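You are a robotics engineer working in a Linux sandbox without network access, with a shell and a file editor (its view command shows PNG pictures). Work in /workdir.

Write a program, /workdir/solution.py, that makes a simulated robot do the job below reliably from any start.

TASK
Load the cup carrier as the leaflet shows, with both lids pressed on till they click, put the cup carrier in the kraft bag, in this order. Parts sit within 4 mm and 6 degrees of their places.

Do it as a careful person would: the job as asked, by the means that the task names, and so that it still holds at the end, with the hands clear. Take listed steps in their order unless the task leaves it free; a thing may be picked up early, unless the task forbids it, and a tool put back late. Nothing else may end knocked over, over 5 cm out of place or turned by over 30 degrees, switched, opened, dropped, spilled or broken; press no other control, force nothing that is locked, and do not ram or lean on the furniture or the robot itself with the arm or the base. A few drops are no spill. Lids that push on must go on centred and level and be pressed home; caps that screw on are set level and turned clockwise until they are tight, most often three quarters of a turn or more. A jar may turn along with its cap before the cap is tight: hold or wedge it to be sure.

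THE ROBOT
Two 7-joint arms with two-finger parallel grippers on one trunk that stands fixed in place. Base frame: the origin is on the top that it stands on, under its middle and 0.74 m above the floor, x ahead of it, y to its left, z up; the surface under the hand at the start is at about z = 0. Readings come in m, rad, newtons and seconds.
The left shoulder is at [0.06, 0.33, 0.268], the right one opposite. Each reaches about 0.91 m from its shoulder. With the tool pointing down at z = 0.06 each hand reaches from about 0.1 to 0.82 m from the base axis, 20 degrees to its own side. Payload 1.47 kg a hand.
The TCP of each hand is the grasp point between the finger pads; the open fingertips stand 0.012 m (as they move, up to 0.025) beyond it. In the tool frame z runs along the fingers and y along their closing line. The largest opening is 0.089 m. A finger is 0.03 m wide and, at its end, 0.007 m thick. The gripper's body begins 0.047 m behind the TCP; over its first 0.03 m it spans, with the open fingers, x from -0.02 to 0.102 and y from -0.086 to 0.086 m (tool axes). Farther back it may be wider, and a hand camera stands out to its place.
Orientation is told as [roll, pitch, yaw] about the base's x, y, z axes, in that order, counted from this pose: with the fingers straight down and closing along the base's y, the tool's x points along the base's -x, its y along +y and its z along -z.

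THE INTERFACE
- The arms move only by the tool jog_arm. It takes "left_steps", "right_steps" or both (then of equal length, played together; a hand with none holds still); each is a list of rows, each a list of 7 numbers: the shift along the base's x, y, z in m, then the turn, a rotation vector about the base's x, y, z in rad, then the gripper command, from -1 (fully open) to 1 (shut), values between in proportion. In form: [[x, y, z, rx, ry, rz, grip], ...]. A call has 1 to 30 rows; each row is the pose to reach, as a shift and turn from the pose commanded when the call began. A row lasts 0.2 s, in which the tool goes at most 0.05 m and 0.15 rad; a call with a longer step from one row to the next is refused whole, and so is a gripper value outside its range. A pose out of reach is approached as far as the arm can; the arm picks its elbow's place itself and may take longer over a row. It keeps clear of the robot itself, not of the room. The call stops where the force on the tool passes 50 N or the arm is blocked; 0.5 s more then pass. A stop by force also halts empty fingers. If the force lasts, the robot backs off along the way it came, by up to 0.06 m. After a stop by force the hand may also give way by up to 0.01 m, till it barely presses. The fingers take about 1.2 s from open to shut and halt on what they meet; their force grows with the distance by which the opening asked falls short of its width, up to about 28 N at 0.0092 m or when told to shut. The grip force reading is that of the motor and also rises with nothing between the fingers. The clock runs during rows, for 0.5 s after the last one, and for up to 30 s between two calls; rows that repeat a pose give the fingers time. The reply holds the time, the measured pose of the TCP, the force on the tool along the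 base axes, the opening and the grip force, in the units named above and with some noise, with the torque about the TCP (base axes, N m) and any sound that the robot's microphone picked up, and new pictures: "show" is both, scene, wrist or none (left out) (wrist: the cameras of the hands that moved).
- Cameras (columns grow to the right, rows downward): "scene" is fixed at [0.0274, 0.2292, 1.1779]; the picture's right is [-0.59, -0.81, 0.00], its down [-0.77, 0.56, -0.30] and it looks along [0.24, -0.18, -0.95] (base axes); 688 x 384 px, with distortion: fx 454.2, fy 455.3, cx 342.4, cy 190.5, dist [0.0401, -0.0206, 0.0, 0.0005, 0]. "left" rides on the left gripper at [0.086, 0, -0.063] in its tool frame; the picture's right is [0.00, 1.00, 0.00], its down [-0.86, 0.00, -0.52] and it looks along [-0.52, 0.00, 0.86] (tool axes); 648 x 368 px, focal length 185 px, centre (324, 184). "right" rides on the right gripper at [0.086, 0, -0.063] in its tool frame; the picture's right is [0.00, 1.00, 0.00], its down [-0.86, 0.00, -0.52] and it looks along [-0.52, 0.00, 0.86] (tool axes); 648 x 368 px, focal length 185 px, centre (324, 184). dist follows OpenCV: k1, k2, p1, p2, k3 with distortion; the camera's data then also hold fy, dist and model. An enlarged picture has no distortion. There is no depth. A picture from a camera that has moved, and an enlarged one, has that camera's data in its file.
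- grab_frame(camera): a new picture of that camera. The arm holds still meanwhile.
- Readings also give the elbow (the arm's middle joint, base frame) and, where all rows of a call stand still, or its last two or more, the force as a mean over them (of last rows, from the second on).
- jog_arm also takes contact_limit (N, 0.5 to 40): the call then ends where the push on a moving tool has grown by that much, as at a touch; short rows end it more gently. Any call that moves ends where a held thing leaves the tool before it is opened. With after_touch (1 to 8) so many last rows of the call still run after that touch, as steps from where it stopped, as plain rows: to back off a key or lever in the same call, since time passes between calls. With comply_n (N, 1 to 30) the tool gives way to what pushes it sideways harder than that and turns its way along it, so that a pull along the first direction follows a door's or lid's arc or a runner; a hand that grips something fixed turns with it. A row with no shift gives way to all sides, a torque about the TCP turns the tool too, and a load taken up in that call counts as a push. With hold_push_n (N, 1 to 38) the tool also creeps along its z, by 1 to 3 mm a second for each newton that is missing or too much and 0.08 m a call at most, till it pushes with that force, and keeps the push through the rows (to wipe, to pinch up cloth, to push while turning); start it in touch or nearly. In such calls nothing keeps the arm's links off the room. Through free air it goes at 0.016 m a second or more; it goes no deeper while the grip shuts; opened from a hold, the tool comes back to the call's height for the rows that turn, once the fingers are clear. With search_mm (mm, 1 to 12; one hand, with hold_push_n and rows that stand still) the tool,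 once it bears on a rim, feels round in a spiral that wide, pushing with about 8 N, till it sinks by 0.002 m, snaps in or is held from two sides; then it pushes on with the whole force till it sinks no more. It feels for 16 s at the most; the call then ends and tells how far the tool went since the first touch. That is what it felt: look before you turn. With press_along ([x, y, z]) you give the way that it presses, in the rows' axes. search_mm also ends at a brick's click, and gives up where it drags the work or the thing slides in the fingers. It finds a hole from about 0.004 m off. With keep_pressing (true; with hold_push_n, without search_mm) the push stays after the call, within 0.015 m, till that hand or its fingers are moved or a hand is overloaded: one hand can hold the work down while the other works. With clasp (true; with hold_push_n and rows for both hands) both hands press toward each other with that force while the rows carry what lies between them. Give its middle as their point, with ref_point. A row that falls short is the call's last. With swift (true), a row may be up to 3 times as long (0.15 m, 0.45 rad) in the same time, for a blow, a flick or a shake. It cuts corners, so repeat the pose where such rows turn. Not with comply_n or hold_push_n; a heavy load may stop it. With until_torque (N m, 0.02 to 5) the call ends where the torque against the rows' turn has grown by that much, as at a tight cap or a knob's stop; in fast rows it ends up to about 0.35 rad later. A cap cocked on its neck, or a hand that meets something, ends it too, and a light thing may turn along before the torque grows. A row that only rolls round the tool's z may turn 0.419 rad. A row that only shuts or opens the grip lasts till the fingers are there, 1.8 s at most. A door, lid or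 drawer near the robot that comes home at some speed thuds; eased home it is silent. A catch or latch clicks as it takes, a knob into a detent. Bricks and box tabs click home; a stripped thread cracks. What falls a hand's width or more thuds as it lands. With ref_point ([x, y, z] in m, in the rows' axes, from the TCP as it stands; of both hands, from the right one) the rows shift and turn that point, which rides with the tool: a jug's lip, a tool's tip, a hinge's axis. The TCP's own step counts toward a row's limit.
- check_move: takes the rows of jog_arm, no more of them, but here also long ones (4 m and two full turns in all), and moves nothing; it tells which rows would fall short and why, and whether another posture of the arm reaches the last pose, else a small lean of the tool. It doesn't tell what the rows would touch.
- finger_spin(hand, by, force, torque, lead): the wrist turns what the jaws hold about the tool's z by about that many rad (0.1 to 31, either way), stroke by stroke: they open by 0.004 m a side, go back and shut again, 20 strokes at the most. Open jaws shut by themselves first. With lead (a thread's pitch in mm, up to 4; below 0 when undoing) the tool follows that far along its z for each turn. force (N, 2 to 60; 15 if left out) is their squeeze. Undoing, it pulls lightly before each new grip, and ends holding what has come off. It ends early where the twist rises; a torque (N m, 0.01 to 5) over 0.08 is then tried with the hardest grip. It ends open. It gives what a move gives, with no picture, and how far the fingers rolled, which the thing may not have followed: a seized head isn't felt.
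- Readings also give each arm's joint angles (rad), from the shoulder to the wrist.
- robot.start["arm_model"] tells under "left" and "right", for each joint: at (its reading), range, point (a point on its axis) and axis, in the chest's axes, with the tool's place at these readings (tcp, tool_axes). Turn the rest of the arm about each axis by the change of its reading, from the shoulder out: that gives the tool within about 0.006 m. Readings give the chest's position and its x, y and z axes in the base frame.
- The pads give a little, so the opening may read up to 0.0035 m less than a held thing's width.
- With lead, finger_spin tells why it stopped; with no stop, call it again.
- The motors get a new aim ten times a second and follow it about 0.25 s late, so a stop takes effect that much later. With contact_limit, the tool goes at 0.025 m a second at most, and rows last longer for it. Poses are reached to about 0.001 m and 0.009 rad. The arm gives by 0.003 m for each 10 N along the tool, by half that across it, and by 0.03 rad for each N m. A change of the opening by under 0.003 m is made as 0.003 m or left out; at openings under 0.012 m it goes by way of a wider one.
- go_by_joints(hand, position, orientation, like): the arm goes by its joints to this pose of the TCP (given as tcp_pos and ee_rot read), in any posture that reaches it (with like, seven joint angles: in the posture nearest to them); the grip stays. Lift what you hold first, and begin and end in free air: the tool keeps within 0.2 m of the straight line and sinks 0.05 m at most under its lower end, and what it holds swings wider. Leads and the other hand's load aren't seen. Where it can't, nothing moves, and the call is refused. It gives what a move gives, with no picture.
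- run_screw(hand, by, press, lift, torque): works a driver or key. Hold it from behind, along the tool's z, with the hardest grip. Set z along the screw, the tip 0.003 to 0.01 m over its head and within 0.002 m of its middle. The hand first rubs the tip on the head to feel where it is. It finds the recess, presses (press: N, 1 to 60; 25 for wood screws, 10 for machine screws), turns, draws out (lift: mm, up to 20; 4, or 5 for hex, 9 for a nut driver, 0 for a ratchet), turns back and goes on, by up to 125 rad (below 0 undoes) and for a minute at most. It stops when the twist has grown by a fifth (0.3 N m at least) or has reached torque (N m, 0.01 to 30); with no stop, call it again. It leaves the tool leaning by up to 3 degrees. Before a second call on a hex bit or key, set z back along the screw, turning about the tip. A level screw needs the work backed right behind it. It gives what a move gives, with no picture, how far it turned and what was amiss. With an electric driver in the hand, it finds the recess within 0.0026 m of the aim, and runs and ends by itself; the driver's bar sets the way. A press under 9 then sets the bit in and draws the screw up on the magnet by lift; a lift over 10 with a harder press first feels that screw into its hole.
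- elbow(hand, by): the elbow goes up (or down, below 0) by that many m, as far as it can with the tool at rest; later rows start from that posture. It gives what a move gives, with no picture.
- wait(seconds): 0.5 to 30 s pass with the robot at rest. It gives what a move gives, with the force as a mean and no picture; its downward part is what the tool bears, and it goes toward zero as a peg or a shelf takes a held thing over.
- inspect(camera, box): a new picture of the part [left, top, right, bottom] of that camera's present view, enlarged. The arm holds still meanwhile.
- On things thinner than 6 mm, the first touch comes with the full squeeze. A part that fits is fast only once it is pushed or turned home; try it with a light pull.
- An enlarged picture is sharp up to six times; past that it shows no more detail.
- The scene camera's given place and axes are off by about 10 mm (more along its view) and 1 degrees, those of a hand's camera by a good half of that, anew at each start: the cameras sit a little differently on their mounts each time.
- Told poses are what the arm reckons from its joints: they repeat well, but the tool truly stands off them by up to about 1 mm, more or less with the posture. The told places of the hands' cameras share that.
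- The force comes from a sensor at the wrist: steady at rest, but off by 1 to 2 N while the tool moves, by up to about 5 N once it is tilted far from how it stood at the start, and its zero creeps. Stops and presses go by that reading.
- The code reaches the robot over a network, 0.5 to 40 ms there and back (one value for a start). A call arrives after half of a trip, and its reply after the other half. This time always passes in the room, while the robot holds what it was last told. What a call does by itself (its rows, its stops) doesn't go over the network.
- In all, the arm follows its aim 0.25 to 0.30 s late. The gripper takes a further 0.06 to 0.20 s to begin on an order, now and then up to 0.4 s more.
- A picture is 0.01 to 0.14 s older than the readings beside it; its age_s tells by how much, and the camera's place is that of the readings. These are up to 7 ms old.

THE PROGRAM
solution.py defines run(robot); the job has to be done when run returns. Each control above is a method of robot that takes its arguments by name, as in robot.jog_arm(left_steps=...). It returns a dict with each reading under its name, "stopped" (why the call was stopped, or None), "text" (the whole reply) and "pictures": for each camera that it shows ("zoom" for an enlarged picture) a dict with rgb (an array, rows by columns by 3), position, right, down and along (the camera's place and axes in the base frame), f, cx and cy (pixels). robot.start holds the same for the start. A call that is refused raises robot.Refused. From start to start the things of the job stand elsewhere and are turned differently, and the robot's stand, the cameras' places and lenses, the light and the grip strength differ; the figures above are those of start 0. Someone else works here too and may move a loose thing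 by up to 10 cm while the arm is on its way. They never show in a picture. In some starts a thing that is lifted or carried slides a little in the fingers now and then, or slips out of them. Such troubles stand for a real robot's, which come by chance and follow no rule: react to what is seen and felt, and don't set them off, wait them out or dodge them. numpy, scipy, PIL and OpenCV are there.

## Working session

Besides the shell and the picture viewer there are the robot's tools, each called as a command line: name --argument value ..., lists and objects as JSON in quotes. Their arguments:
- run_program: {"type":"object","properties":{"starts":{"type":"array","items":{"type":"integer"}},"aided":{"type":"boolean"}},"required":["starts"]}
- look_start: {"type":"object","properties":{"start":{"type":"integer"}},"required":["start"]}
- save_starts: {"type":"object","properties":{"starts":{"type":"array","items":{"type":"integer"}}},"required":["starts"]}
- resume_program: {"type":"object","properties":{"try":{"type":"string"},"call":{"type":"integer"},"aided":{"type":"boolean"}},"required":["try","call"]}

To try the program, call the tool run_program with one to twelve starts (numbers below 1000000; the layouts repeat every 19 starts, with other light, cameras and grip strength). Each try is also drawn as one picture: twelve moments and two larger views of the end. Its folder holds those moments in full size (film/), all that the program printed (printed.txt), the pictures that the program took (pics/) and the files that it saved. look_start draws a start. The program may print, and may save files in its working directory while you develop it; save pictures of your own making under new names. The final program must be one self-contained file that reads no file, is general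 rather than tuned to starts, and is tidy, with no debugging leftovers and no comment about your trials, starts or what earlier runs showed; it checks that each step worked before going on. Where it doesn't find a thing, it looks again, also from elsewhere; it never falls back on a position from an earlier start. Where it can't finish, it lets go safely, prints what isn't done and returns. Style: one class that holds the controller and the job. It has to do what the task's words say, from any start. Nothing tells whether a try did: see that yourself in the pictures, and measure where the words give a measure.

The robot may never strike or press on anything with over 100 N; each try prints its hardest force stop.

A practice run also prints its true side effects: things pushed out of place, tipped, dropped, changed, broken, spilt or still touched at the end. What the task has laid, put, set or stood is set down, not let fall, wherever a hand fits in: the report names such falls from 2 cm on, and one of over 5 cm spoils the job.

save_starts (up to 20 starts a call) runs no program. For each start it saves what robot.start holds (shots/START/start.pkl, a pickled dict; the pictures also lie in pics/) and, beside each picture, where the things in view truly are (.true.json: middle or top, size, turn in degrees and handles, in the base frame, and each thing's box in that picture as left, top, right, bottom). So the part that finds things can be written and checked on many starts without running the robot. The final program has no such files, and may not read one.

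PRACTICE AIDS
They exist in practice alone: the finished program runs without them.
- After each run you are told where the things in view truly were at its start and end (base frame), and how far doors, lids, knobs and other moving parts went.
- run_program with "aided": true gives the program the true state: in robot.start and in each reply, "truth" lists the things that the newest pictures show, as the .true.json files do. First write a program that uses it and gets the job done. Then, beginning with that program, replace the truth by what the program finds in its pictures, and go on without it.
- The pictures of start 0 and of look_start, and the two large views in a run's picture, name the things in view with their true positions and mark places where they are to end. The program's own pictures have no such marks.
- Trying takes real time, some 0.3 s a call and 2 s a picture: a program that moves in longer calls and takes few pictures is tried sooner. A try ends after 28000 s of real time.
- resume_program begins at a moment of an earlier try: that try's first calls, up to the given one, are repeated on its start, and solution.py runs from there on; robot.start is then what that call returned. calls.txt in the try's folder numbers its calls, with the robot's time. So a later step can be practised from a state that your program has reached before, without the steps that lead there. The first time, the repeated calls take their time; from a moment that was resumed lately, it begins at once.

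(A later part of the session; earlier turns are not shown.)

```bash
cd /workdir && cat src/30_motion* src/40_plan*
```

```text
    def obstacles(self, moving=None):
        """The solids of all known things but the one that moves, with the wall behind the leaflet."""
        extra = {"leaflet": [WALL], "bag": [] if moving and moving.kind == "carrier" else [BAG_HANDLES]}
        return [solid for thing in self.things if not thing.rests_on(moving)
                for solid in placed(thing.frame, SOLIDS[thing.kind] + extra.get(thing.kind, []))] + ([] if self.all("leaflet") else UNSEEN)

    @staticmethod
    def load_beads(thing, way):
        """Spheres, in the tool frame, round a thing that is held this way."""
        return np.c_[moved(np.linalg.inv(way.tool), BEADS[thing.kind][:, :3]), BEADS[thing.kind][:, 3]]

    def transit_gap(self, hand, postures):
        """For each posture, how much room is left beyond what a move through free air needs."""
        held, opening = self.held, self.opening[hand]
        load = self.load_beads(held, self.way) if held else None
        low = block((-2, 2), (-2, 2), (-1, 0.165 if self.all("bag") else 0.275))
        gap = np.min([self.robot_gap(hand, postures, opening, load) - 0.02,
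                      self.room_gap(hand, postures, opening, self.obstacles(held) + [TABLE], load) - 0.02,
                      self.room_gap(hand, postures, opening, [low], load, first_link=7)], 0)
        if held and held.kind in ("cup", "carrier"):
            leans = lean(self.tool_at(hand, postures) @ np.linalg.inv(self.way.tool))
            gap = np.minimum(gap, 0.1 * (0.12 + 2 * lean(self.way.tool @ DOWN) - leans))
        return gap

    # ------------------------------------------------------------------------------ motion

    def jog(self, hand, changes, **options):
        rows = [[*map(float, change), 1 - 2 * self.opening[hand] / OPEN] for change in changes]
        self.call("jog_arm", **{hand + "_steps": rows}, **options)

    def glide(self, hand, target, step, **options):
        """Move the tool along a straight line; tells whether it got there."""
        start = self.tool(hand)
        change = np.r_[target[:3, 3] - start[:3, 3], turn_between(start, target)]
        count = int(min(max(np.linalg.norm(change[:3]) / step, np.linalg.norm(change[3:]) / 0.05), 29)) + 1
        self.jog(hand, np.linspace(0, change, count + 1)[1:], **options)
        return not self.reply["stopped"] and np.linalg.norm(self.tool(hand)[:3, 3] - target[:3, 3]) < 0.003

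    def grip(self, hand, opening):
        """Drive the fingers to an opening; gives the opening that they reach."""
        self.opening[hand] = opening
        self.jog(hand, np.zeros((2, 6)))
        return self.reply[hand + "_grip_width"]

    def swing(self, hand, posture):
        """Turn the joints evenly toward a posture, as far as the tool stays near a straight line."""
        for share in (1, 0.5, 0.3, 0.15):
            postures = self.joints(hand) + np.outer(np.linspace(0, share, 12), posture - self.joints(hand))
            tools = self.tool_at(hand, postures)
            points = tools[:, :3, 3]
            stray = cdist(points, np.linspace(points[0], points[-1], 12)).min(1).max()
            if stray < 0.15 and points[:, 2].min() > points[[0, -1], 2].min() - 0.035:
                break
        angles = Rotation.from_matrix((tools[-1] @ DOWN)[:3, :3]).as_euler("xyz")
        try:
            self.call("go_by_joints", hand=hand, position=points[-1].tolist(), orientation=angles.tolist(), like=postures[-1].tolist())
        except self.robot.Refused:
            return 0
        return share if not self.reply["stopped"] and np.abs(self.joints(hand) - postures[-1]).max() < 0.7 else 0

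    def carry(self, hand, posture):
        """Follow the way toward a posture gently and with the carrier level, so that nothing in it tips."""
        joints, start = self.joints(hand), self.tool(hand)
        for share in (1, 0.5, 0.3, 0.15):
            ease = share * (1 - np.cos(np.linspace(0, np.pi, 31))) / 2
            tools = self.tool_at(hand, joints + np.outer(ease, posture - joints))
            tools = np.array([steadied(tool @ np.linalg.inv(self.way.tool), self.way.point) @ self.way.tool for tool in tools])
            if max(np.linalg.norm(np.diff(tools[:, :3, 3], axis=0), axis=1).max() / 0.025,
                   np.linalg.norm(turn_between(tools[:-1], tools[1:]), axis=1).max() / 0.09) < 1:
                break
        changes = np.c_[tools[:, :3, 3] - tools[0, :3, 3], turn_between(start, tools)]
        self.jog(hand, changes[1:])
        return share if np.linalg.norm(self.tool(hand)[:3, 3] - start[:3, 3] - changes[-1, :3]) < 0.01 else 0

    def route(self, hand, goal, barred=()):
        """The postures of the shortest free way to a goal posture, or None."""
        start = self.joints(hand)
        ends = np.array([start, goal])
        lifted, good = self.solve(hand, pose(Z * 0.12) @ self.tool_at(hand, ends), ends)
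        stops = [self.arms[hand].stops + np.r_[np.zeros(6), roll] for roll in ends[:, 6]]
        nodes = np.vstack([ends, lifted[good], *stops])
        need = np.minimum(self.transit_gap(hand, ends) - 0.003, 0)
        queue, done = [(0.0, 0.0, [0])], set()
        while queue:
            _, length, path = heapq.heappop(queue)
            if path[-1] in done:
                continue
            if len(path) > 1:
                leg = nodes[path[-2:]]
                between = np.linspace(*leg, int(np.abs(leg[1] - leg[0]).max() / 0.1) + 2)
                least = min(need[0] * (path[-2] == 0), need[1] * (path[-1] == 1))
                if any(np.abs(leg[1] - other).max() < 0.01 for other in barred if len(path) == 2) or any(
                        self.transit_gap(hand, between[k::4]).min() < least for k in range(min(4, len(between)))):
                    continue
            if path[-1] == 1:
                return nodes[path[1:]]
            done.add(path[-1])
            ahead = length + 0.4 + np.linalg.norm(nodes - nodes[path[-1]], axis=1)
            for node in set(range(len(nodes))) - done if len(path) < 5 else {1}:
                heapq.heappush(queue, (ahead[node] + np.linalg.norm(nodes[node] - goal), ahead[node], path + [node]))
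        return None

    def travel(self, hand, goal):
        """Take an arm through free air to a posture; tells whether it got there."""
        barred = []
        for _ in range(16):
            way = self.route(hand, goal, barred)
            if way is None:
                break
            share = (self.carry if self.held and self.held.kind == "carrier" else self.swing)(hand, way[0])
            if self.held:
                self.check_grip()
            if share == 1 and len(way) == 1:
                return True
            if share == 0:
                barred.append(way[0])
        return False

    def park(self, hand):
        """Swing an arm behind the table, out of the other's way; tells whether it is there."""
        posture = self.folded(hand, 2.8, 0.35, 0.5, self.joints(hand)[6])
        return np.abs(posture - self.joints(hand)).max() < 0.3 or self.travel(hand, posture)

    def use(self, hand):
        if not self.park(OTHER[hand]):
            raise Unfinished(f"the {OTHER[hand]} arm finds no way to its resting place")
        self.working = hand

    # ------------------------------------------------------------------------------ planning

    @staticmethod
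    def hand_room(tools, opening, rise, solids):
        """For each tool pose, the least gap between the hand and the solids on its way straight up."""
        cloud = np.vstack([HAND_SKIN, skin(fingers(opening), 0.012)])
        near = [solid for solid in solids if distance(tools[0, :3, 3] + np.outer((0, 0.1, 0.2), Z), [solid]).min() < 0.3]
        points = cloud @ np.swapaxes(tools[:, :3, :3], 1, 2) + tools[:, None, :3, 3]
        gaps = [distance(points + Z * up, near).min(1) for up in np.linspace(0, rise, 4) ** 2 / rise]
        return np.min(gaps + [points[:, :len(HAND_SKIN), 2].min(1)], 0)

    def station(self, hand, thing, frames, way, opening, solids):
        """The best tool pose for holding a thing in one of these frames and the posture above it, or None.

        Its margin runs from 0, where something only just clears, to 1, where all has ample room.
        """
        arm, tools, rise = self.arms[hand], frames @ way.tool, max(headroom(thing.kind, frames[0]), 0.05)
        tools = tools[(np.abs(tools[:, 2, 1]) < 0.14) & (tools[:, 2, 2] < 0.05)]
        offset = frames[0, :3, 3] - arm.shoulder
        if not len(tools) or np.hypot(*offset[:2]) > 0.72 + 0.25 * np.hypot(*tools[0, :2, 2]):
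            return None
        # The fingers come as close to what a lying thing rests on as the thing's own underside.
        margin = np.minimum((self.hand_room(pose(Z * 0.004 * (lean(frames[0]) > 1)) @ tools, opening, rise, solids) - 0.003) / 0.012, 1)
        for side, tool in self.failures:
            alike = (np.linalg.norm(tools[:, :3, 3] - tool[:3, 3], axis=1) < 0.03) & (np.linalg.norm(turn_between(tool, tools), axis=1) < 0.5)
            margin = np.where(alike & (side == hand), margin / 3 - 0.05, margin)
        seeds = [[-SIDE[hand] * np.arctan2(offset[1], offset[0]) - swivel, -0.3, swivel, 1.9, 0, 1.5, roll]
                 for swivel, roll in ((0, -1.6), (0, 1.6), (0.6, -1.5), (-0.6, -1.5), (0.6, 1.5), (-0.6, 1.5))]
        tools, margin = np.repeat(tools, len(seeds), 0), np.repeat(margin, len(seeds))
        postures = above = np.resize(seeds, (len(tools), 7))
        load = self.load_beads(thing, way) - [0, 0, 0, 0.025]
        for up in np.linspace(rise, 0, 5):
            keep = margin > 0
            if not keep.any():
                return None
            tools, margin, above = tools[keep], margin[keep], above[keep]
            postures, good = self.solve(hand, pose(Z * up) @ tools, postures[keep], 25 if up == rise else 6)
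            if up == rise:
                above = postures
            slack = np.minimum(np.minimum(postures - arm.low, arm.high - postures).min(1), postures[:, 3] - 0.5)
            gaps = np.minimum(self.robot_gap(hand, postures, opening, load, arm.other),
                              self.room_gap(hand, postures, opening, solids + [TABLE], last_link=6))
            margin = np.min([margin, np.where(good, (slack - 0.05) / 0.15, -1), (gaps - 0.017) / 0.025], 0)
        merit = np.sqrt(np.maximum(margin, 0)) - 0.1 * np.abs(above[:, [2, 4]]).sum(1) - 0.01 * np.abs(above[:, 6])
        best = np.argmax(merit - (margin <= 0))
        return SimpleNamespace(margin=margin[best], merit=merit[best], tool=tools[best], above=above[best]) if margin[best] > 0 else None

    def picks(self, thing):
        """The hands, holds and stations that can take a thing up, plainest holds first."""
        solids = self.obstacles(thing)
        frames = steadied(thing.frame, HOLDS[thing.kind][0].point) @ SPINS.get(thing.kind, ROUND)[:1 if thing.kind == "carrier" else None]
        for way in HOLDS[thing.kind] if lean(thing.frame) < 0.85 else SIDE_HOLDS.get(thing.kind, []):
            for hand in (self.working, OTHER[self.working]):
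                pick = self.station(hand, thing, frames, way, way.spread, solids)
                if pick:
                    yield hand, way, pick

    def plan(self, thing, seats, picks, spins=None):
        """The best of these picks that also brings the thing to one of the seats, or None."""
        solids, best = self.obstacles(thing), None
        spins = SPINS.get(thing.kind, ROUND) if spins is None else spins
        for hand, way, pick in picks:
            handicap = way.cost + 0.1 * (hand != self.working)
            if best and best.merit > 0.95 - way.cost:
                break
            for seat in seats:
                if not best or pick.merit - handicap > best.merit:
                    place = self.station(hand, thing, seat.frame @ spins, way, way.width + RELEASE, solids)
                    merit = place and 0.75 * min(pick.merit, place.merit) + 0.25 * max(pick.merit, place.merit) - handicap
                    if place and (not best or merit > best.merit):
                        best = SimpleNamespace(merit=merit, thing=thing, hand=hand, way=way, pick=pick, place=place, seat=seat)
        return best

    def free_spots(self, thing, hand):
        """Frames on the table where a thing has room and this hand can work on it, the roomiest first."""
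        grid = np.stack(np.meshgrid(np.arange(-0.2, 0.7, 0.02), np.arange(-0.8, 0.8, 0.02), [0]), -1).reshape(-1, 3)
        grid = grid[self.ground.find_simplex(grid[:, :2]) >= 0]
        spins, probes = ROUND[:1], np.array([(0, 0, 0.01, 0.06), (0, 0, 0.2, 0.08)])
        if thing.kind == "carrier":
            spins, probes = ROUND, np.array([(x, y, 0.01, 0.03) for x in np.linspace(-0.08, 0.08, 6) for y in (-0.04, 0, 0.04)]
                                            + [(x, y, 0.2, 0.08) for x in (-0.07, 0, 0.07) for y in (-0.02, 0.05)])
        frames = np.array([pose(point) @ spins for point in grid]).reshape(-1, 4, 4)
        bases = [solid for arm in self.arms.values() for solid in placed(pose(arm.shoulder * [1, 1, 0]), [post(0.07, 0, 0.4)])]
        solids = self.obstacles(thing) + bases + [block((-0.15, 0.08), (-0.05, 0.05), (0, 0.4))]
        solids += placed(self.all("bag")[0].frame, [block((-0.09, 0.09), (-0.13, 0.13), (0, 0.15))])
        room = (distance(probes[:, :3] @ np.swapaxes(frames[:, :3, :3], 1, 2) + frames[:, None, :3, 3], solids) - probes[:, 3]).min(1)
        reach = {side: np.linalg.norm(frames[:, :2, 3] - arm.shoulder[:2], axis=1) for side, arm in self.arms.items()}
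        merit = np.minimum(room, 0.03) - 0.1 * np.abs(reach[hand] - 0.38) - 0.05 * np.maximum(reach[OTHER[hand]] - 0.55, 0)
        merit[room < 0] = -np.inf
        while np.isfinite(merit.max()):
            frame = frames[np.argmax(merit)]
            yield frame
            merit[(np.linalg.norm(frames[:, :2, 3] - frame[:2, 3], axis=1) < 0.06) & (frames[:, :3, 0] @ frame[:3, 0] > 0.8)] = -np.inf

    def plan_shift(self, thing, picks, part=None):
        """A plan that stands a thing on a free spot, if a part is given one where that part can then be loaded; or None."""
        base, place, hand = thing.base, thing.place, max(picks, key=lambda pick: pick[2].merit, default=[None])[0]
        if hand and part not in (None, thing):
            thing.base, thing.place = None, pose(-Z)
            hand = max(self.picks(part), key=lambda pick: pick[2].merit, default=[None])[0]
            thing.base, thing.place = base, place
        for frame in islice(self.free_spots(thing, hand), 14) if hand else ():
            shift = self.plan(thing, [Thing(thing.kind, frame)], picks, ROUND[:1 if thing.kind == "carrier" else None])
            if shift and part:
                thing.base, thing.place = None, shift.place.tool @ np.linalg.inv(shift.way.tool)
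                loading = self.plan(part, self.seats(part), self.picks(part))
                thing.base, thing.place = base, place
            if shift and (not part or loading and loading.place.margin > 0.1):
                return shift
        return None

    def next_move(self, part):
        """The plan that seats a part, or else one that shifts it, the carrier or a neighbour so that it can be seated."""
        if self.held:
            picks = [(self.working, self.way, SimpleNamespace(merit=1))]
            direct = self.held is part and self.plan(part, self.seats(part), picks)
            return direct or self.plan_shift(self.held, picks, part) or self.plan_shift(self.held, picks)
        direct = self.plan(part, self.seats(part), self.picks(part))
        if direct and direct.place.margin > 0.08:
            return direct
        picks, carrier = list(self.picks(part)), self.all("carrier")[0]
        if picks and lean(part.frame) > 0.15:
            return self.plan_shift(part, picks, part) or direct or self.plan_shift(part, picks)
        movers = [carrier, part] if picks else [thing for thing in self.things if thing.kind in HOLDS and not thing.base and thing is not part
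                                                and np.linalg.norm(thing.frame[:2, 3] - part.frame[:2, 3]) < 0.25]
        shifts = (self.plan_shift(thing, list(self.picks(thing)), part) for thing in dict.fromkeys(movers))
        return next(filter(None, shifts), direct)
```

```bash
cd /workdir && cat src/50_see* src/60_find*
```

```text
    # ------------------------------------------------------------------------------ cameras

    def camera(self, view):
        mount = self.mounts[view.hand]
        return view.told @ pose(mount[:3], mount[3:])

    def project(self, view, points):
        """Pixels and depths of points."""
        camera = self.camera(view)
        local = (points - camera[:3, 3]) @ camera[:3, :3]
        return view.focal * local[..., :2] / np.maximum(local[..., 2:], 1e-3) + view.centre, local[..., 2]

    def calibrate(self, hand, views):
        """Find how a camera truly sits on its hand: the rays to a feature in two pictures have to meet."""
        sift, matcher, pairs = cv2.SIFT_create(500, contrastThreshold=0.015, enable_precise_upscale=True), cv2.BFMatcher(), []
        for view in views:
            if view.features is None:
                grey = (255 * (cv2.cvtColor(view.rgb, cv2.COLOR_RGB2GRAY) / 255) ** 0.6).astype(np.uint8)
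                keys, codes = sift.detectAndCompute(grey, None)
                view.features = np.array([(*(key.pt - view.centre) / view.focal, 1) for key in keys]), codes
        for (i, one), (j, two) in combinations(enumerate(view.features for view in views), 2):
            if min(len(one[0]), len(two[0])) > 2:
                pairs += [(i, j, *one[0][best.queryIdx], *two[0][best.trainIdx])
                          for best, second in matcher.knnMatch(one[1], two[1], k=2) if best.distance < 0.72 * second.distance]
        pairs, told = np.array(pairs).reshape(-1, 8), np.array([view.told for view in views])
        pairs = pairs[np.abs(pairs[:, 2:4] - pairs[:, 5:7]).max(1) > 0.02]

        def misses(mount):
            one, two = (told @ pose(mount[:3], mount[3:]))[pairs[:, :2].T.astype(int)]
            rays = [np.einsum("nij,nj->ni", camera[:, :3, :3], ray) for camera, ray in ((one, pairs[:, 2:5]), (two, pairs[:, 5:]))]
            base, normal = two[:, :3, 3] - one[:, :3, 3], np.cross(*rays)
            lines = [np.einsum("nij,ni->nj", camera[:, :3, :2], np.cross(base, ray)) for camera, ray in zip((two, one), rays)]
            depth = (np.cross(base, rays[1]) * normal).sum(1) / (normal ** 2).sum(1)
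            return views[0].focal * (base * normal).sum(1) / np.linalg.norm(np.hstack(lines), axis=1), one[:, 2, 3] + depth * rays[0][:, 2]

        mount = np.zeros(6)
        miss, height = misses(mount)
        pairs = pairs[(np.abs(miss) < 20) & (height > -0.9) & (height < 0.28)]
        for scale in (5, 2, 1, 0.5):
            mount = least_squares(lambda mount: np.r_[misses(mount)[0], 40 * mount], mount, loss="cauchy", f_scale=scale, x_scale=0.01).x
        self.mounts[hand] = mount
        return np.count_nonzero(np.abs(misses(mount)[0]) < 1)

    # ------------------------------------------------------------------------------ measuring

    def edges_in(self, view, kind, frame, others):
        """The edges that a view can show of a thing in this frame, past the other solids."""
        eye = self.camera(view)[:3, 3]
        edges = facing_edges(kind, moved(np.linalg.inv(frame), eye))
        if kind == "napkin" and self.held and self.held.kind == kind:
            edges["point"][:, 0] *= self.way.gripped / 0.0504
        pixels, depth = self.project(view, moved(frame, edges["point"]))
        edges = edges[(depth > 0.03) & (depth < 0.6) & (np.abs(pixels - view.size / 2) < view.size / 2 - 4).all(1)]
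        for solids, grown in ((placed(frame, SOLIDS[kind]), -0.0052), (others + view.fingers, 0.001)):
            if len(edges):
                edges = edges[~hidden(moved(frame, edges["point"]), eye, solids, grown)]
        return edges

    def match(self, view, edges, reach):
        """For each edge point, the nearest step in the picture across it.

        Gives how far off it is in pixels, its contrast from 0 to 1, and the pixels per m by which a
        shift of the point, along each base axis, moves it that way.
        """
        pixels, depth = self.project(view, edges["point"])
        axes = self.camera(view)[:3, :3]
        effect = (view.focal * axes.T[:2] - (pixels - view.centre)[:, :, None] * axes.T[2]) / depth[:, None, None]
        across = unit(np.einsum("nij,nj->ni", effect, edges["tangent"]))[:, ::-1] * [1, -1]
        across *= np.sign(np.einsum("ni,nij,nj->n", across, effect, edges["rise"]))[:, None]
        span = max(reach * view.focal / depth.mean(), 1.5)
        step = max(span / 10, 0.6)
        offsets = step * np.arange(-int(span / step) - 5, int(span / step) + 6)
        grid = (pixels[:, None] + offsets[:, None] * across[:, None]).astype(np.float32)
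        along = across[:, None, ::-1].astype(np.float32) * np.float32([1, -1])
        colours = np.mean([cv2.remap(view.rgb, grid + aside * along, None, cv2.INTER_LINEAR, borderMode=cv2.BORDER_REPLICATE)
                           for aside in (-1, 0, 1)], 0)
        slope = gaussian_filter1d(np.einsum("nkc,nc->nk", colours, edges["tone"]), 1.3, order=1) * 5 / (colours.mean((1, 2))[:, None] + 15)
        slope = np.maximum(slope, -slope * edges["flip"][:, None])
        before, middle, after = slope[:, :-2], slope[:, 1:-1], slope[:, 2:]
        merit = np.tanh(2 * middle) * (middle >= before) * (middle > after) * np.exp(-0.7 * (offsets[1:-1] / span) ** 2)
        best = np.arange(len(edges)), merit.argmax(1)
        shift = 0.5 * (after - before)[best] / np.maximum((2 * middle - before - after)[best], 1e-9)
        found = merit[best] > 0
        return (offsets[1:-1][best[1]] + step * shift) * found, np.tanh(2 * middle[best]) * found, np.einsum("ni,nij->nj", across, effect)

    @staticmethod
    def settle(effects, misses, weights, scale, leeway, offset):
        """The change that best removes the misses, outliers aside, within a leeway about an earlier value."""
        change, scale = np.zeros(len(leeway)), np.maximum(scale, 0.35)
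        for ease in (3, 2, 1.4, 1, 1):
            trust = weights / (1 + ((misses - effects @ change) / (ease * scale)) ** 2) ** 2 / scale ** 2
            change = np.linalg.solve(effects.T * trust @ effects + np.diag(leeway ** -2.0), effects.T * trust @ misses - offset / leeway ** 2)
        return change

    def sightings(self, thing, views):
        """The views that show a thing, each with the edges that it shows."""
        others = [solid for other in self.things if other is not thing for solid in placed(other.frame, SOLIDS[other.kind])]
        return [(view, edges) for view in views for edges in [self.edges_in(view, thing.kind, thing.frame, others)] if len(edges) > 4]

    def shown(self, thing, views):
        """The share of a thing's edges that the best of the views shows."""
        return max((len(edges) for _, edges in self.sightings(thing, views)), default=0) / len(EDGES[thing.kind])

    def evidence(self, frame, sightings, reach):
        """The points, misses, contrasts and effects of all edges seen of a thing in this frame."""
        parts = [(edges["point"], *self.match(view, edges, reach)) for view, own in sightings for edges in [turned(frame, own)]]
        return [np.concatenate(column) for column in zip(*parts)]

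    def fit(self, thing, views, reach, leeway=STANDING, axes=np.eye(3)):
        """Move a thing to where the views show it, from at most reach away; gives how well they agree, 0 to 1.

        The leeway tells how freely it may shift along and turn about each of the axes.
        """
        frame, total, sightings = thing.frame, np.zeros(6), self.sightings(thing, views)
        if sum(len(edges) for _, edges in sightings) < 12:
            return 0.0
        for reach in np.geomspace(reach, 0.0015, 3 + int(reach > 0.005) + int(reach > 0.015)):
            points, misses, contrasts, effects = self.evidence(frame, sightings, reach)
            pivot, density = points.mean(0), np.linalg.norm(effects, axis=1)
            effects = np.c_[effects @ axes, np.cross(points - pivot, effects) @ axes]
            change = self.settle(effects, misses, contrasts, 0.25 * reach * density, leeway, total)
            frame, total = pose(pivot + axes @ change[:3], axes @ change[3:]) @ pose(-pivot) @ frame, total + change
        thing.frame = frame
        return float(np.mean(contrasts * (np.abs(misses - effects @ change) < np.maximum(0.0012 * density, 0.8))))

    def refine_mount(self, hand, views):
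        """Correct a camera's mount by the edges of the known things."""
        effects, misses, contrasts = [], [], []
        for thing in self.things:
            for view, edges in self.sightings(thing, [view for view in views if view.hand == hand and thing.kind not in ("bag", "leaflet")]):
                points, miss, contrast, effect = self.evidence(thing.frame, [(view, edges)], 0.003)
                camera = self.camera(view)
                effects += list(-np.c_[effect @ camera[:3, :3], np.cross(points - camera[:3, 3], effect) @ camera[:3, :3]])
                misses, contrasts = misses + list(miss), contrasts + list(contrast)
        if effects:
            self.mounts[hand] += self.settle(np.array(effects), np.array(misses), np.array(contrasts), 0.6, np.repeat([0.0003, 0.0006], 3), 0)

    # ------------------------------------------------------------------------------ searching

    def slopes(self, views, corner, cells, cell, height, tone):
        """How a tone changes along x and y on a level grid, as a mean over the views."""
        sums, x, y = np.zeros((3, *cells), np.float32), *(corner[k] + cell * np.arange(cells[k], dtype=np.float32) for k in (0, 1))
        for view in views:
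            camera = self.camera(view)
            lens = np.array([[view.focal, 0, view.centre[0]], [0, view.focal, view.centre[1]], Z])
            mapping = lens @ camera[:3, :3].T @ np.c_[cell * Y, cell * X, np.r_[corner, height] - camera[:3, 3]]
            above_fingers = view.rgb[:max(int(view.centre[1] + 0.316 * view.focal), 1)]
            plane = cv2.warpPerspective(cv2.cvtColor(above_fingers, cv2.COLOR_RGB2RGBA), mapping, tuple(cells[::-1]),
                                        flags=cv2.INTER_LINEAR | cv2.WARP_INVERSE_MAP).astype(np.float32)
            mixed = cv2.GaussianBlur(cv2.transform(plane, np.array([[*tone, 0], [1 / 3, 1 / 3, 1 / 3, 0], [0, 0, 0, 1 / 255]])), (5, 5), 0.9)
            mixed, level, inside = cv2.split(mixed)
            slope = np.array([cv2.Sobel(mixed, -1, *order) for order in ((0, 1), (1, 0))]) / (level + 15)
            rise = np.float32(camera[2, 3] - height)
            span = np.sqrt((x[:, None] - np.float32(camera[0, 3])) ** 2 + (y - np.float32(camera[1, 3])) ** 2 + rise ** 2)
            ahead = np.add.outer(mapping[2, 1] * np.arange(cells[0]), mapping[2, 0] * np.arange(cells[1])) > 0.03 - mapping[2, 2]
            weight = (cv2.erode(inside, None) > 0.999) * ahead * rise / span * np.minimum(0.35 / span, 1) ** 2
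            sums[:2] += slope * (weight / np.sqrt(1 + (slope ** 2).sum(0)))
            sums[2] += weight
        return sums[:2] / (sums[2] + 0.4)

    def candidates(self, kind, views, low, high, rests):
        """Where between two corners the views look most like such a thing in each of the rests: (likeness, frame)."""
        shapes = [turned(rest, facing_edges(kind, moved(np.linalg.inv(rest), Z * 0.4)) if lean(rest) else np.concatenate(CURVES[kind][0]))
                  for rest in rests]
        size = max(np.linalg.norm(shape["point"][:, :2], axis=1).max() for shape in shapes)
        cell = 0.002 if size < 0.09 else 0.003 if size < 0.13 else 0.006
        border, cells, fields, found = int(size / cell) + 2, ((np.array(high) - low) / cell).astype(int), {}, []
        for rest, edges in zip(rests, shapes):
            step = 0.005 if lean(rest) else 0.001
            levels = [(round(point[2] / step) * step, tuple(tone)) for point, tone in zip(edges["point"], edges["tone"])]
            for level in set(levels) - set(fields):
                fields[level] = self.slopes(views, np.subtract(low, border * cell), cells + 2 * border, cell, *level)
            best, yaws = np.zeros((2, *cells), np.float32)
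            turns = 360 if lean(rest) or kind in ("carrier", "leaflet") else 180 if kind in ("stand", "bag", "napkin") else 1
            for yaw in np.radians(np.arange(0, turns, 4)):
                score, shape = np.zeros(cells, np.float32), turned(pose(turn=Z * yaw), edges)
                for (i, j), rise, level in zip(np.rint(shape["point"][:, :2] / cell).astype(int) + border, unit(shape["rise"][:, :2]), levels):
                    for slope, share in zip(fields[level], rise):
                        cv2.scaleAdd(slope[i:i + cells[0], j:j + cells[1]], share / len(edges), score, score)
                yaws[score > best] = yaw
                best = np.maximum(best, score)
            peaks = np.argwhere((best == maximum_filter(best, int(max(size * (not lean(rest)), 0.02) / cell))) & (best > 0.02))
            found += [(best[tuple(peak)], pose((*(low + cell * peak), 0), Z * yaws[tuple(peak)]) @ rest)
                      for peak in sorted(peaks, key=lambda peak: -best[tuple(peak)])[:6]]
        return found

    def find(self, kind, views, low, high, rests=ROUND[:1], leeway=STANDING):
        """What the views show of a kind between two corners, clear of the known things: (score, frame), the surest first."""
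        solids, found = [solid for other in self.things for solid in placed(other.frame, SOLIDS[other.kind])], []
        body = np.vstack([SKINS[kind], Z * 0.005])
        for likeness, frame in self.candidates(kind, views, low, high, rests):
            thing = Thing(kind, frame)
            score = self.fit(thing, views, 0.02 if kind in ("leaflet", "bag") else 0.006, leeway)
            if kind == "bag" and thing.frame[0, 0] < 0:
                thing.frame = thing.frame @ ROUND[12]
            if distance(moved(thing.frame, body), solids + [TABLE]).min() > -0.004:
                found.append((score * likeness ** 0.5, score, thing.frame))
        return [(score, frame) for _, score, frame in sorted(found, key=lambda entry: -entry[0]) if score > SURE]

    def redness(self, cup, views):
        """How much redder than green the dot on a cup looks."""
        values = []
        for view in views:
            pixels, depth = self.project(view, moved(cup.frame, np.array([(0, 0, 0.115), (0.015, 0, 0.115)])))
            if depth[0] > 0.05 and (np.abs(pixels - view.size / 2) < view.size / 2 - 2).all():
                dot, white = view.rgb[tuple(np.rint(pixels).astype(int).T[::-1])] + 10.0
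                values.append(RED @ (dot / white))
        return np.median(values)

    # ------------------------------------------------------------------------------ looking

    def look(self):
        hand = self.working
        self.call("wait", seconds=0.5)
        return View(hand, self.robot.grab_frame(camera=hand)["pictures"][hand], self.tool(hand), self.reply[hand + "_grip_width"])

    def close_up(self, view, points, border=10):
        """An enlarged picture of these points from where a view was just taken."""
        pixels, _ = self.project(view, points)
        low, high = np.clip([pixels.min(0) - border, pixels.max(0) + border], 0, view.size)
        half = np.maximum((high - low) / 2, view.size / 10)
        middle = np.clip((low + high) / 2, half, view.size - half)
        box = np.r_[middle - half, middle + half].astype(int).tolist()
        return View(view.hand, self.robot.inspect(camera=view.hand, box=box)["pictures"]["zoom"], view.tool, self.reply[view.hand + "_grip_width"])

    def sweep(self, hand, spot, detail=None):
        """Views from all round a spot on the table, and if some points are given close-ups of them too."""
        self.use(hand)
        postures, views = [], []
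        for k in range(5):
            stance = pose(Z * 0.34, Y * 0.25 * (k % 3 - 1)) @ DOWN
            if self.held:
                stance = pose((0, 0.2 if self.held.kind == "carrier" else 0.05, headroom(self.held.kind, np.eye(4)))) @ self.way.tool
            posture = self.plain_posture(hand, pose((*spot, 0), Z * (0.4 * np.pi * k + 3 * spot[1])) @ stance)
            if posture is not None and self.transit_gap(hand, posture[None])[0] > 0:
                postures.append(posture)
        for posture in sorted(postures, key=lambda posture: posture[6], reverse=bool(self.joints(hand)[6] > 0)):
            if self.travel(hand, posture):
                views.append(self.look())
                if detail is not None:
                    views.append(self.close_up(views[-1], detail))
        return views

    def survey(self):
        """Calibrate both cameras and find all things, looking from more spots until none is missing or in doubt."""
        views, near = [], np.array([-0.15, -0.75])
        for hand, spots in SPOTS.items():
            own = self.sweep(hand, spots[0]) + self.sweep(hand, spots[1])
            if self.calibrate(hand, own) < 40:
                raise Unfinished(f"the {hand} camera shows too little to be calibrated")
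            views += own
        self.things = [Thing("leaflet", frame) for _, frame in self.find("leaflet", views, near, (0.8, 0.9))[:1]]
        for more, sure in (([("left", 2), ("left", 3)], 0.42), ([("left", 4), ("right", 3), ("right", 2), ("right", 4)], SURE)):
            views += [view for hand, number in more for view in self.sweep(hand, SPOTS[hand][number])]
            self.things = []
            for kind, count in COUNTS.items():
                found = self.find(kind, views, near, (0.8 if kind == "leaflet" else 0.62, 0.85))
                for score, frame in found:
                    apart = all(np.linalg.norm(frame[:2, 3] - other.frame[:2, 3]) > 0.02 for other in self.all(kind))
                    if apart and len(self.all(kind)) < count and score > sure:
                        self.things.append(Thing(kind, frame))
            missing = [kind for kind, count in COUNTS.items() if len(self.all(kind)) < count]
            if not missing:
                break
        else:
            raise Unfinished("these are not to be seen: " + ", ".join(missing))
        stand = self.all("stand")[0]
        stocks = [[Thing(kind, turn @ pose(place), stand) for kind, place in STOCK] for turn in ROUND[::12]]
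        self.things += max(stocks, key=lambda stock: sum(self.fit(thing, views, 0.004, SEATED) for thing in stock))
        for _ in range(2):
            for hand in SIDE:
                self.refine_mount(hand, views)
            for thing in self.things:
                self.fit(thing, views, 0.004, SEATED if thing.base else STANDING)
        for cup, colour in zip(sorted(self.all("cup"), key=lambda cup: self.redness(cup, views)), ("green", "red")):
            cup.colour = colour
        self.ground = Delaunay(np.vstack([moved(thing.frame, SKINS[thing.kind])[:, :2] for thing in self.things if thing.kind != "leaflet"]))

    def confirm(self, thing, views, reach, leeway):
        """Fit a thing to views if they agree with it; tells False where they should show it and do not."""
        before, shown = thing.place, self.shown(thing, views)
        if self.fit(thing, views, reach, leeway) > SURE:
            return True
        thing.place = before
        return shown < 0.25 or thing in self.vouched

    def watch(self, thing):
        """Measure a thing from where the hand stands, and see that those around it are still in place."""
        view, missing = self.look(), []
        for other in self.things:
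            if not (other.base or other.kind == "leaflet" or other is self.held or np.linalg.norm(other.frame[:2, 3] - thing.frame[:2, 3]) > 0.3):
                before = other.place
                if not self.confirm(other, [view], 0.006, STANDING):
                    missing.append(other)
                if not thing.rests_on(other):
                    other.place = before
        if missing:
            raise Missing(*missing)
        if thing.kind == "bag":
            return view
        before, points = thing.frame, moved(thing.frame, SKINS[thing.kind])
        close = self.close_up(view, points[points[:, 2] < 0.06] if thing.kind == "carrier" else points)
        if not self.confirm(thing, [close], 0.004, SEATED if thing.base else NEARBY):
            raise Missing(thing)
        if not thing.base:
            # Its height is known, so a seeming change of height is the camera's error along the line of sight.
            camera = self.camera(view)
            sight = points.mean(0) - camera[:3, 3]
            error = sight * (thing.frame[2, 3] - before[2, 3]) / min(sight[2], -0.03)
            thing.frame = pose(-error) @ thing.frame
            if abs(before[2, 3]) < 0.001:
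                self.mounts[view.hand][:3] -= 0.4 * np.clip(error @ camera[:3, :3], -0.002, 0.002)
        return view

    def check_load(self, thing, views):
        """See that the parts that go along with a thing are still in their places."""
        missing = [part for part in self.things if part.base is thing and not self.confirm(part, views, 0.004, SEATED)]
        if missing:
            raise Missing(*missing)

    def search(self, thing, views, spot, radius):
        """The score and frame of the likeliest way in which a thing rests near a spot."""
        everything, self.things = self.things, [other for other in self.things if not other.rests_on(thing)]
        flat, propped = FALLEN.get(thing.kind, ([], []))
        found = self.find(thing.kind, views, spot - radius, spot + radius, [np.eye(4)] + flat)
        if propped and radius < 0.2:
            found += [(score - 0.05, frame) for score, frame in self.find(thing.kind, views, spot - radius, spot + radius, propped, PROPPED)]
        self.things = everything
        return max(found, key=lambda entry: entry[0], default=(0, None))

    def find_again(self, thing):
        """Look for a thing from all round its last place, and from farther spots if need be; tells whether it is seen."""
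        last, spot, views = thing.frame, moved(thing.frame, SKINS[thing.kind]).mean(0)[:2], []
        hands = [self.working] if self.held else sorted(SIDE, key=lambda side: np.linalg.norm(spot - self.arms[side].shoulder[:2]))
        home = self.arms[hands[0]].shoulder[:2] + (0.25, 0)
        lookouts = [(hands[0], spot + share * (home - spot), spot, radius) for share, radius in ((0, 0.15), (0.5, 0.19))]
        lookouts += sorted(((hand, np.array(far), np.array(far), 0.25) for hand in hands for far in SPOTS[hand]),
                           key=lambda lookout: np.linalg.norm(lookout[1] - spot))[:0 if thing.base and thing.base.kind != "stand" else None]
        self.vouched.append(thing)
        for hand, stance, middle, radius in lookouts:
            views = views[-6:] + self.sweep(hand, stance, moved(pose((*middle, 0)), 0.8 * radius * ROUND[:, :3, 0]))
            if len(views) < 6:
                continue
            stays = self.fit(thing, views, 0.006, SEATED if thing.base else STANDING)
            score, frame = self.search(thing, views, middle, radius) if stays < 0.55 else (0, None)
            if score > max(stays + 0.08, SURE + 0.1):
                backward = thing.kind == "stand" and frame[:3, 0] @ last[:3, 0] < 0
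                thing.base, thing.place = None, frame @ ROUND[12 * backward]
            elif stays < SURE + 0.07:
                thing.frame = last
                continue
            self.check_load(thing, views)
            return True
        return False
```

```bash
cd /workdir && cat src/70_job*
```

```text
    # ------------------------------------------------------------------------------ handling

    def rise(self):
        """Take the working hand straight up to where it can travel."""
        tool = self.tool(self.working)
        up = headroom(self.held.kind, tool @ np.linalg.inv(self.way.tool)) if self.held else self.hover - tool[2, 3]
        if up > 0.002:
            self.glide(self.working, pose(Z * up) @ tool, 0.02 if self.held else 0.03)

    def check_grip(self):
        """Let the held thing follow the hand, or raise Missing if the fingers have lost it."""
        thing = self.held
        thing.frame = self.tool(self.working) @ np.linalg.inv(self.way.tool)
        if self.reply[self.working + "_grip_width"] < self.way.gripped - 0.004:
            self.held, origin = None, self.way.origin
            near = np.linalg.norm(origin.frame[:2, 3] - thing.frame[:2, 3]) < 0.05
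            thing.base, thing.place = (origin.base, origin.place) if near else (None, pose(thing.frame[:3, 3] * [1, 1, 0]))
            raise Missing(thing)

    def measure_grasp(self, view):
        """See how the held thing sits in the fingers now; it may have slid and turned between them."""
        self.check_grip()
        thing, before = self.held, self.held.frame
        views, pinch, axes = [self.close_up(view, moved(before, SKINS[thing.kind]), 20)], moved(before, self.way.point), view.tool[:3, :3]
        best, least = before, 0.25
        for slide, turn in product((0, 0.004, 0.008, 0.012), (0, -0.06, 0.06, -0.14, 0.14, -0.25, 0.25)):
            thing.frame = pose(-Z * slide) @ about(pinch, axes[:, 1] * turn) @ before
            score = self.fit(thing, views, 0.003, GRIPPED, axes) - 3 * slide - 0.15 * abs(turn)
            if score > least:
                best, least = thing.frame, score + 0.02
        thing.frame, self.way.tool = best, np.linalg.inv(best) @ view.tool

    def take(self, plan):
        """Pick a thing up as planned; tells whether the arm got to it."""
        thing, hand, way = plan.thing, plan.hand, plan.way
        if thing.kind != "carrier":
            thing.frame = thing.frame @ np.linalg.inv(steadied(thing.frame, way.point)) @ plan.pick.tool @ np.linalg.inv(way.tool)
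        self.use(hand)
        self.grip(hand, way.spread)
        if not self.travel(hand, plan.pick.above):
            return False
        self.hover = self.tool(hand)[2, 3]
        self.watch(thing)
        if not self.glide(hand, pose(Z * 0.04) @ steadied(thing.frame, way.point) @ way.tool, 0.02):
            return False
        self.watch(thing)
        tool = steadied(thing.frame, way.point) @ way.tool
        self.glide(hand, tool, 0.005, contact_limit=4)
        if np.linalg.norm(self.tool(hand)[:3, 3] - tool[:3, 3]) > 0.003:
            return False
        gripped = self.grip(hand, max(way.width - 0.011, 0))
        if abs(gripped - way.width) > 0.0045:
            self.grip(hand, way.spread)
            return False
        grasp = np.linalg.inv(self.tool(hand)) @ thing.frame
        pinch = moved(grasp, way.point)
        grasp = pose(-Y * pinch[1]) @ about(pinch, np.cross(grasp[:3, :3] @ way.tool[:3, 1], Y)) @ grasp
        self.way = SimpleNamespace(tool=np.linalg.inv(grasp), point=way.point, width=way.width, cost=0, gripped=gripped,
                                   origin=Thing(thing.kind, thing.place, thing.base))
        self.held, thing.base = thing, None
        self.measure_grasp(self.look())
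        self.rise()
        self.check_grip()
        return True

    def felt(self):
        """The force and the torque on the working hand at rest."""
        self.call("wait", seconds=0.5)
        return np.array([self.reply[self.working + name] for name in ("_contact_force", "_ft_torque")])

    def lower(self, tool):
        """Let the held thing down until it bears on something; tells whether that is at this tool pose."""
        self.glide(self.working, pose(-Z * 0.0025) @ tool, 0.005, contact_limit=4)
        return self.tool(self.working)[2, 3] - tool[2, 3] < 0.003

    def press_on(self, tool):
        """Ease the held lid over the rim that it meets at this tool pose and press it; tells whether it clicked.

        A lid that is centred sinks freely for a few mm. Else the torque tells on which side it has caught.
        """
        hand, rim, self.clicked = self.working, tool[2, 3], False
        for _ in range(8):
            self.glide(hand, pose(Z * 0.003) @ tool, 0.005, contact_limit=4)
            if self.reply["stopped"]:
                return self.clicked
            self.glide(hand, pose(Z * 0.003) @ tool, 0.01)
            free = self.felt()
            self.glide(hand, pose(-Z * 0.0045) @ tool, 0.0015)
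            force, torque = self.felt() - free
            self.check_grip()
            reached = self.tool(hand)[:3, 3]
            if reached[2] < rim - 0.0019 or self.clicked:
                break
            caught = reached + np.cross(force, torque) / max(force @ force, 1) - self.held.frame[:3, 3]
            rim, tool[:2, 3] = max(rim, reached[2]), reached[:2] + 0.001 * unit(caught[:2])
            self.jog(hand, [(0, 0, 0.007, 0, 0, 0)])
        else:
            return False
        for force in (22, 28, 34):
            if not self.clicked:
                self.jog(hand, np.zeros((6, 6)), hold_push_n=force, press_along=[0, 0, -1])
        return self.clicked

    def put(self, plan):
        """Set the held thing into its seat as planned and let go; tells whether it went in."""
        thing, hand, base = plan.thing, plan.hand, plan.seat.base
        seat = Thing(thing.kind, plan.seat.place, base)
        seat.frame = plan.place.tool @ np.linalg.inv(plan.way.tool)
        if not self.travel(hand, plan.place.above):
            return False
        self.hover = self.tool(hand)[2, 3]
        for near in (False, True):
            if near and not self.glide(hand, pose(Z * (APPROACH[thing.kind] if base else 0.03)) @ seat.frame @ self.way.tool, 0.02):
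                return False
            self.check_grip()
            self.measure_grasp(self.watch(base) if base else self.look())
            if np.linalg.norm(turn_between(plan.place.tool, seat.frame @ self.way.tool)) > 0.1:
                return False
        pressed = thing.kind == "lid" and bool(base)
        if not (self.press_on if pressed else self.lower)(seat.frame @ self.way.tool):
            return False
        self.check_grip()
        self.grip(hand, self.way.width + RELEASE)
        self.held, thing.base, thing.place = None, base, seat.place @ pose(-Z * 0.005 * pressed)
        self.rise()
        self.check_load(thing, [self.watch(thing)])
        return True

    def let_go(self):
        """Stand whatever is held on a free spot, or else let it straight down, and draw the hand back."""
        try:
            plan = self.held and self.plan_shift(self.held, [(self.working, self.way, SimpleNamespace(merit=1))])
            if plan:
                self.put(plan)
        except Missing:
            pass
        if self.held:
            self.lower(pose(-Z * self.held.frame[2, 3]) @ self.tool(self.working))
            self.grip(self.working, self.way.width + RELEASE)
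            self.held = None
        self.rise()

    # ------------------------------------------------------------------------------ the job

    def seats(self, thing):
        """The free places where a thing may end."""
        if thing.kind == "carrier":
            return [Thing(thing.kind, pose((x, 0, 0.001), Z * np.pi / 2), self.all("bag")[0]) for x in (0, 0.012)]
        if thing.kind == "lid":
            seats = [Thing(thing.kind, pose(Z * 0.115), cup) for cup in self.all("cup")]
        else:
            seats = [Thing(thing.kind, pose(seat), self.all("carrier")[0]) for seat in SEATS[thing.kind]]
        if thing.kind == "cup":
            return [seats[thing.colour == "green"]]
        return [seat for seat in seats if not any(other is not thing and other.base is seat.base and
                                                  np.linalg.norm(other.place[:2, 3] - seat.place[:2, 3]) < 0.01 for other in self.things)]

    def seated(self, thing):
        """Whether a thing is in its place. A lid is given a cup for its base only once it has clicked."""
        middle = Z * SKINS[thing.kind][:, 2].max() / 2
        leeway = {"carrier": 0.025, "lid": 0.012}.get(thing.kind, 0.0038)
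        return any(thing.base is seat.base and lean(thing.place) < 0.1
                   and np.linalg.norm(moved(thing.place, middle) - moved(seat.place, middle)) < leeway for seat in self.seats(thing))

    def undone(self):
        parts = [thing for kind in ORDER for thing in sorted(self.all(kind), key=lambda thing: thing.colour != "red")]
        return [part for part in parts if not self.seated(part)]

    def advance(self, part):
        """Do the next move toward seating a part."""
        plan = self.next_move(part)
        if not plan:
            raise Unfinished(f"no hand can bring a {part.kind} to its place")
        for step, station, target in ((self.take, plan.pick, plan.thing), (self.put, plan.place, plan.seat.base))[bool(self.held):]:
            if not step(plan):
                self.failures.append((plan.hand, station.tool))
                raise Missing(*[target][:bool(target) and len(self.failures) % 2 == 0])

    def recover(self, part, missing):
        """Draw back and look for the things that were not where they had been."""
        while missing:
            try:
                self.rise()
                thing = missing.pop(0)
                if not self.find_again(thing) and not thing.base and (thing is part or thing.kind in ("carrier", "bag")):
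                    raise Unfinished(f"a {thing.kind} is nowhere to be seen")
            except Missing as more:
                missing += more.args
        self.rise()

    def pack(self):
        self.survey()
        tries = Counter()
        while self.undone():
            part = self.undone()[0]
            if not tries[part]:
                self.vouched, self.failures = [], []
            tries[part] += 1
            if tries[part] > 14:
                raise Unfinished(f"a {part.kind} does not go into its place")
            try:
                self.advance(part)
            except Missing as missing:
                self.recover(part, list(missing.args))

    def work(self):
        try:
            self.pack()
        except (Unfinished, self.robot.Refused) as reason:
            self.let_go()
            left = [part.kind for part in self.undone()] if self.ground else ORDER
            print(f"Stopped, since {reason}. Not in place: {', '.join(left)}.")
        self.park(self.working)


def run(robot):
    Packer(robot).work()
```

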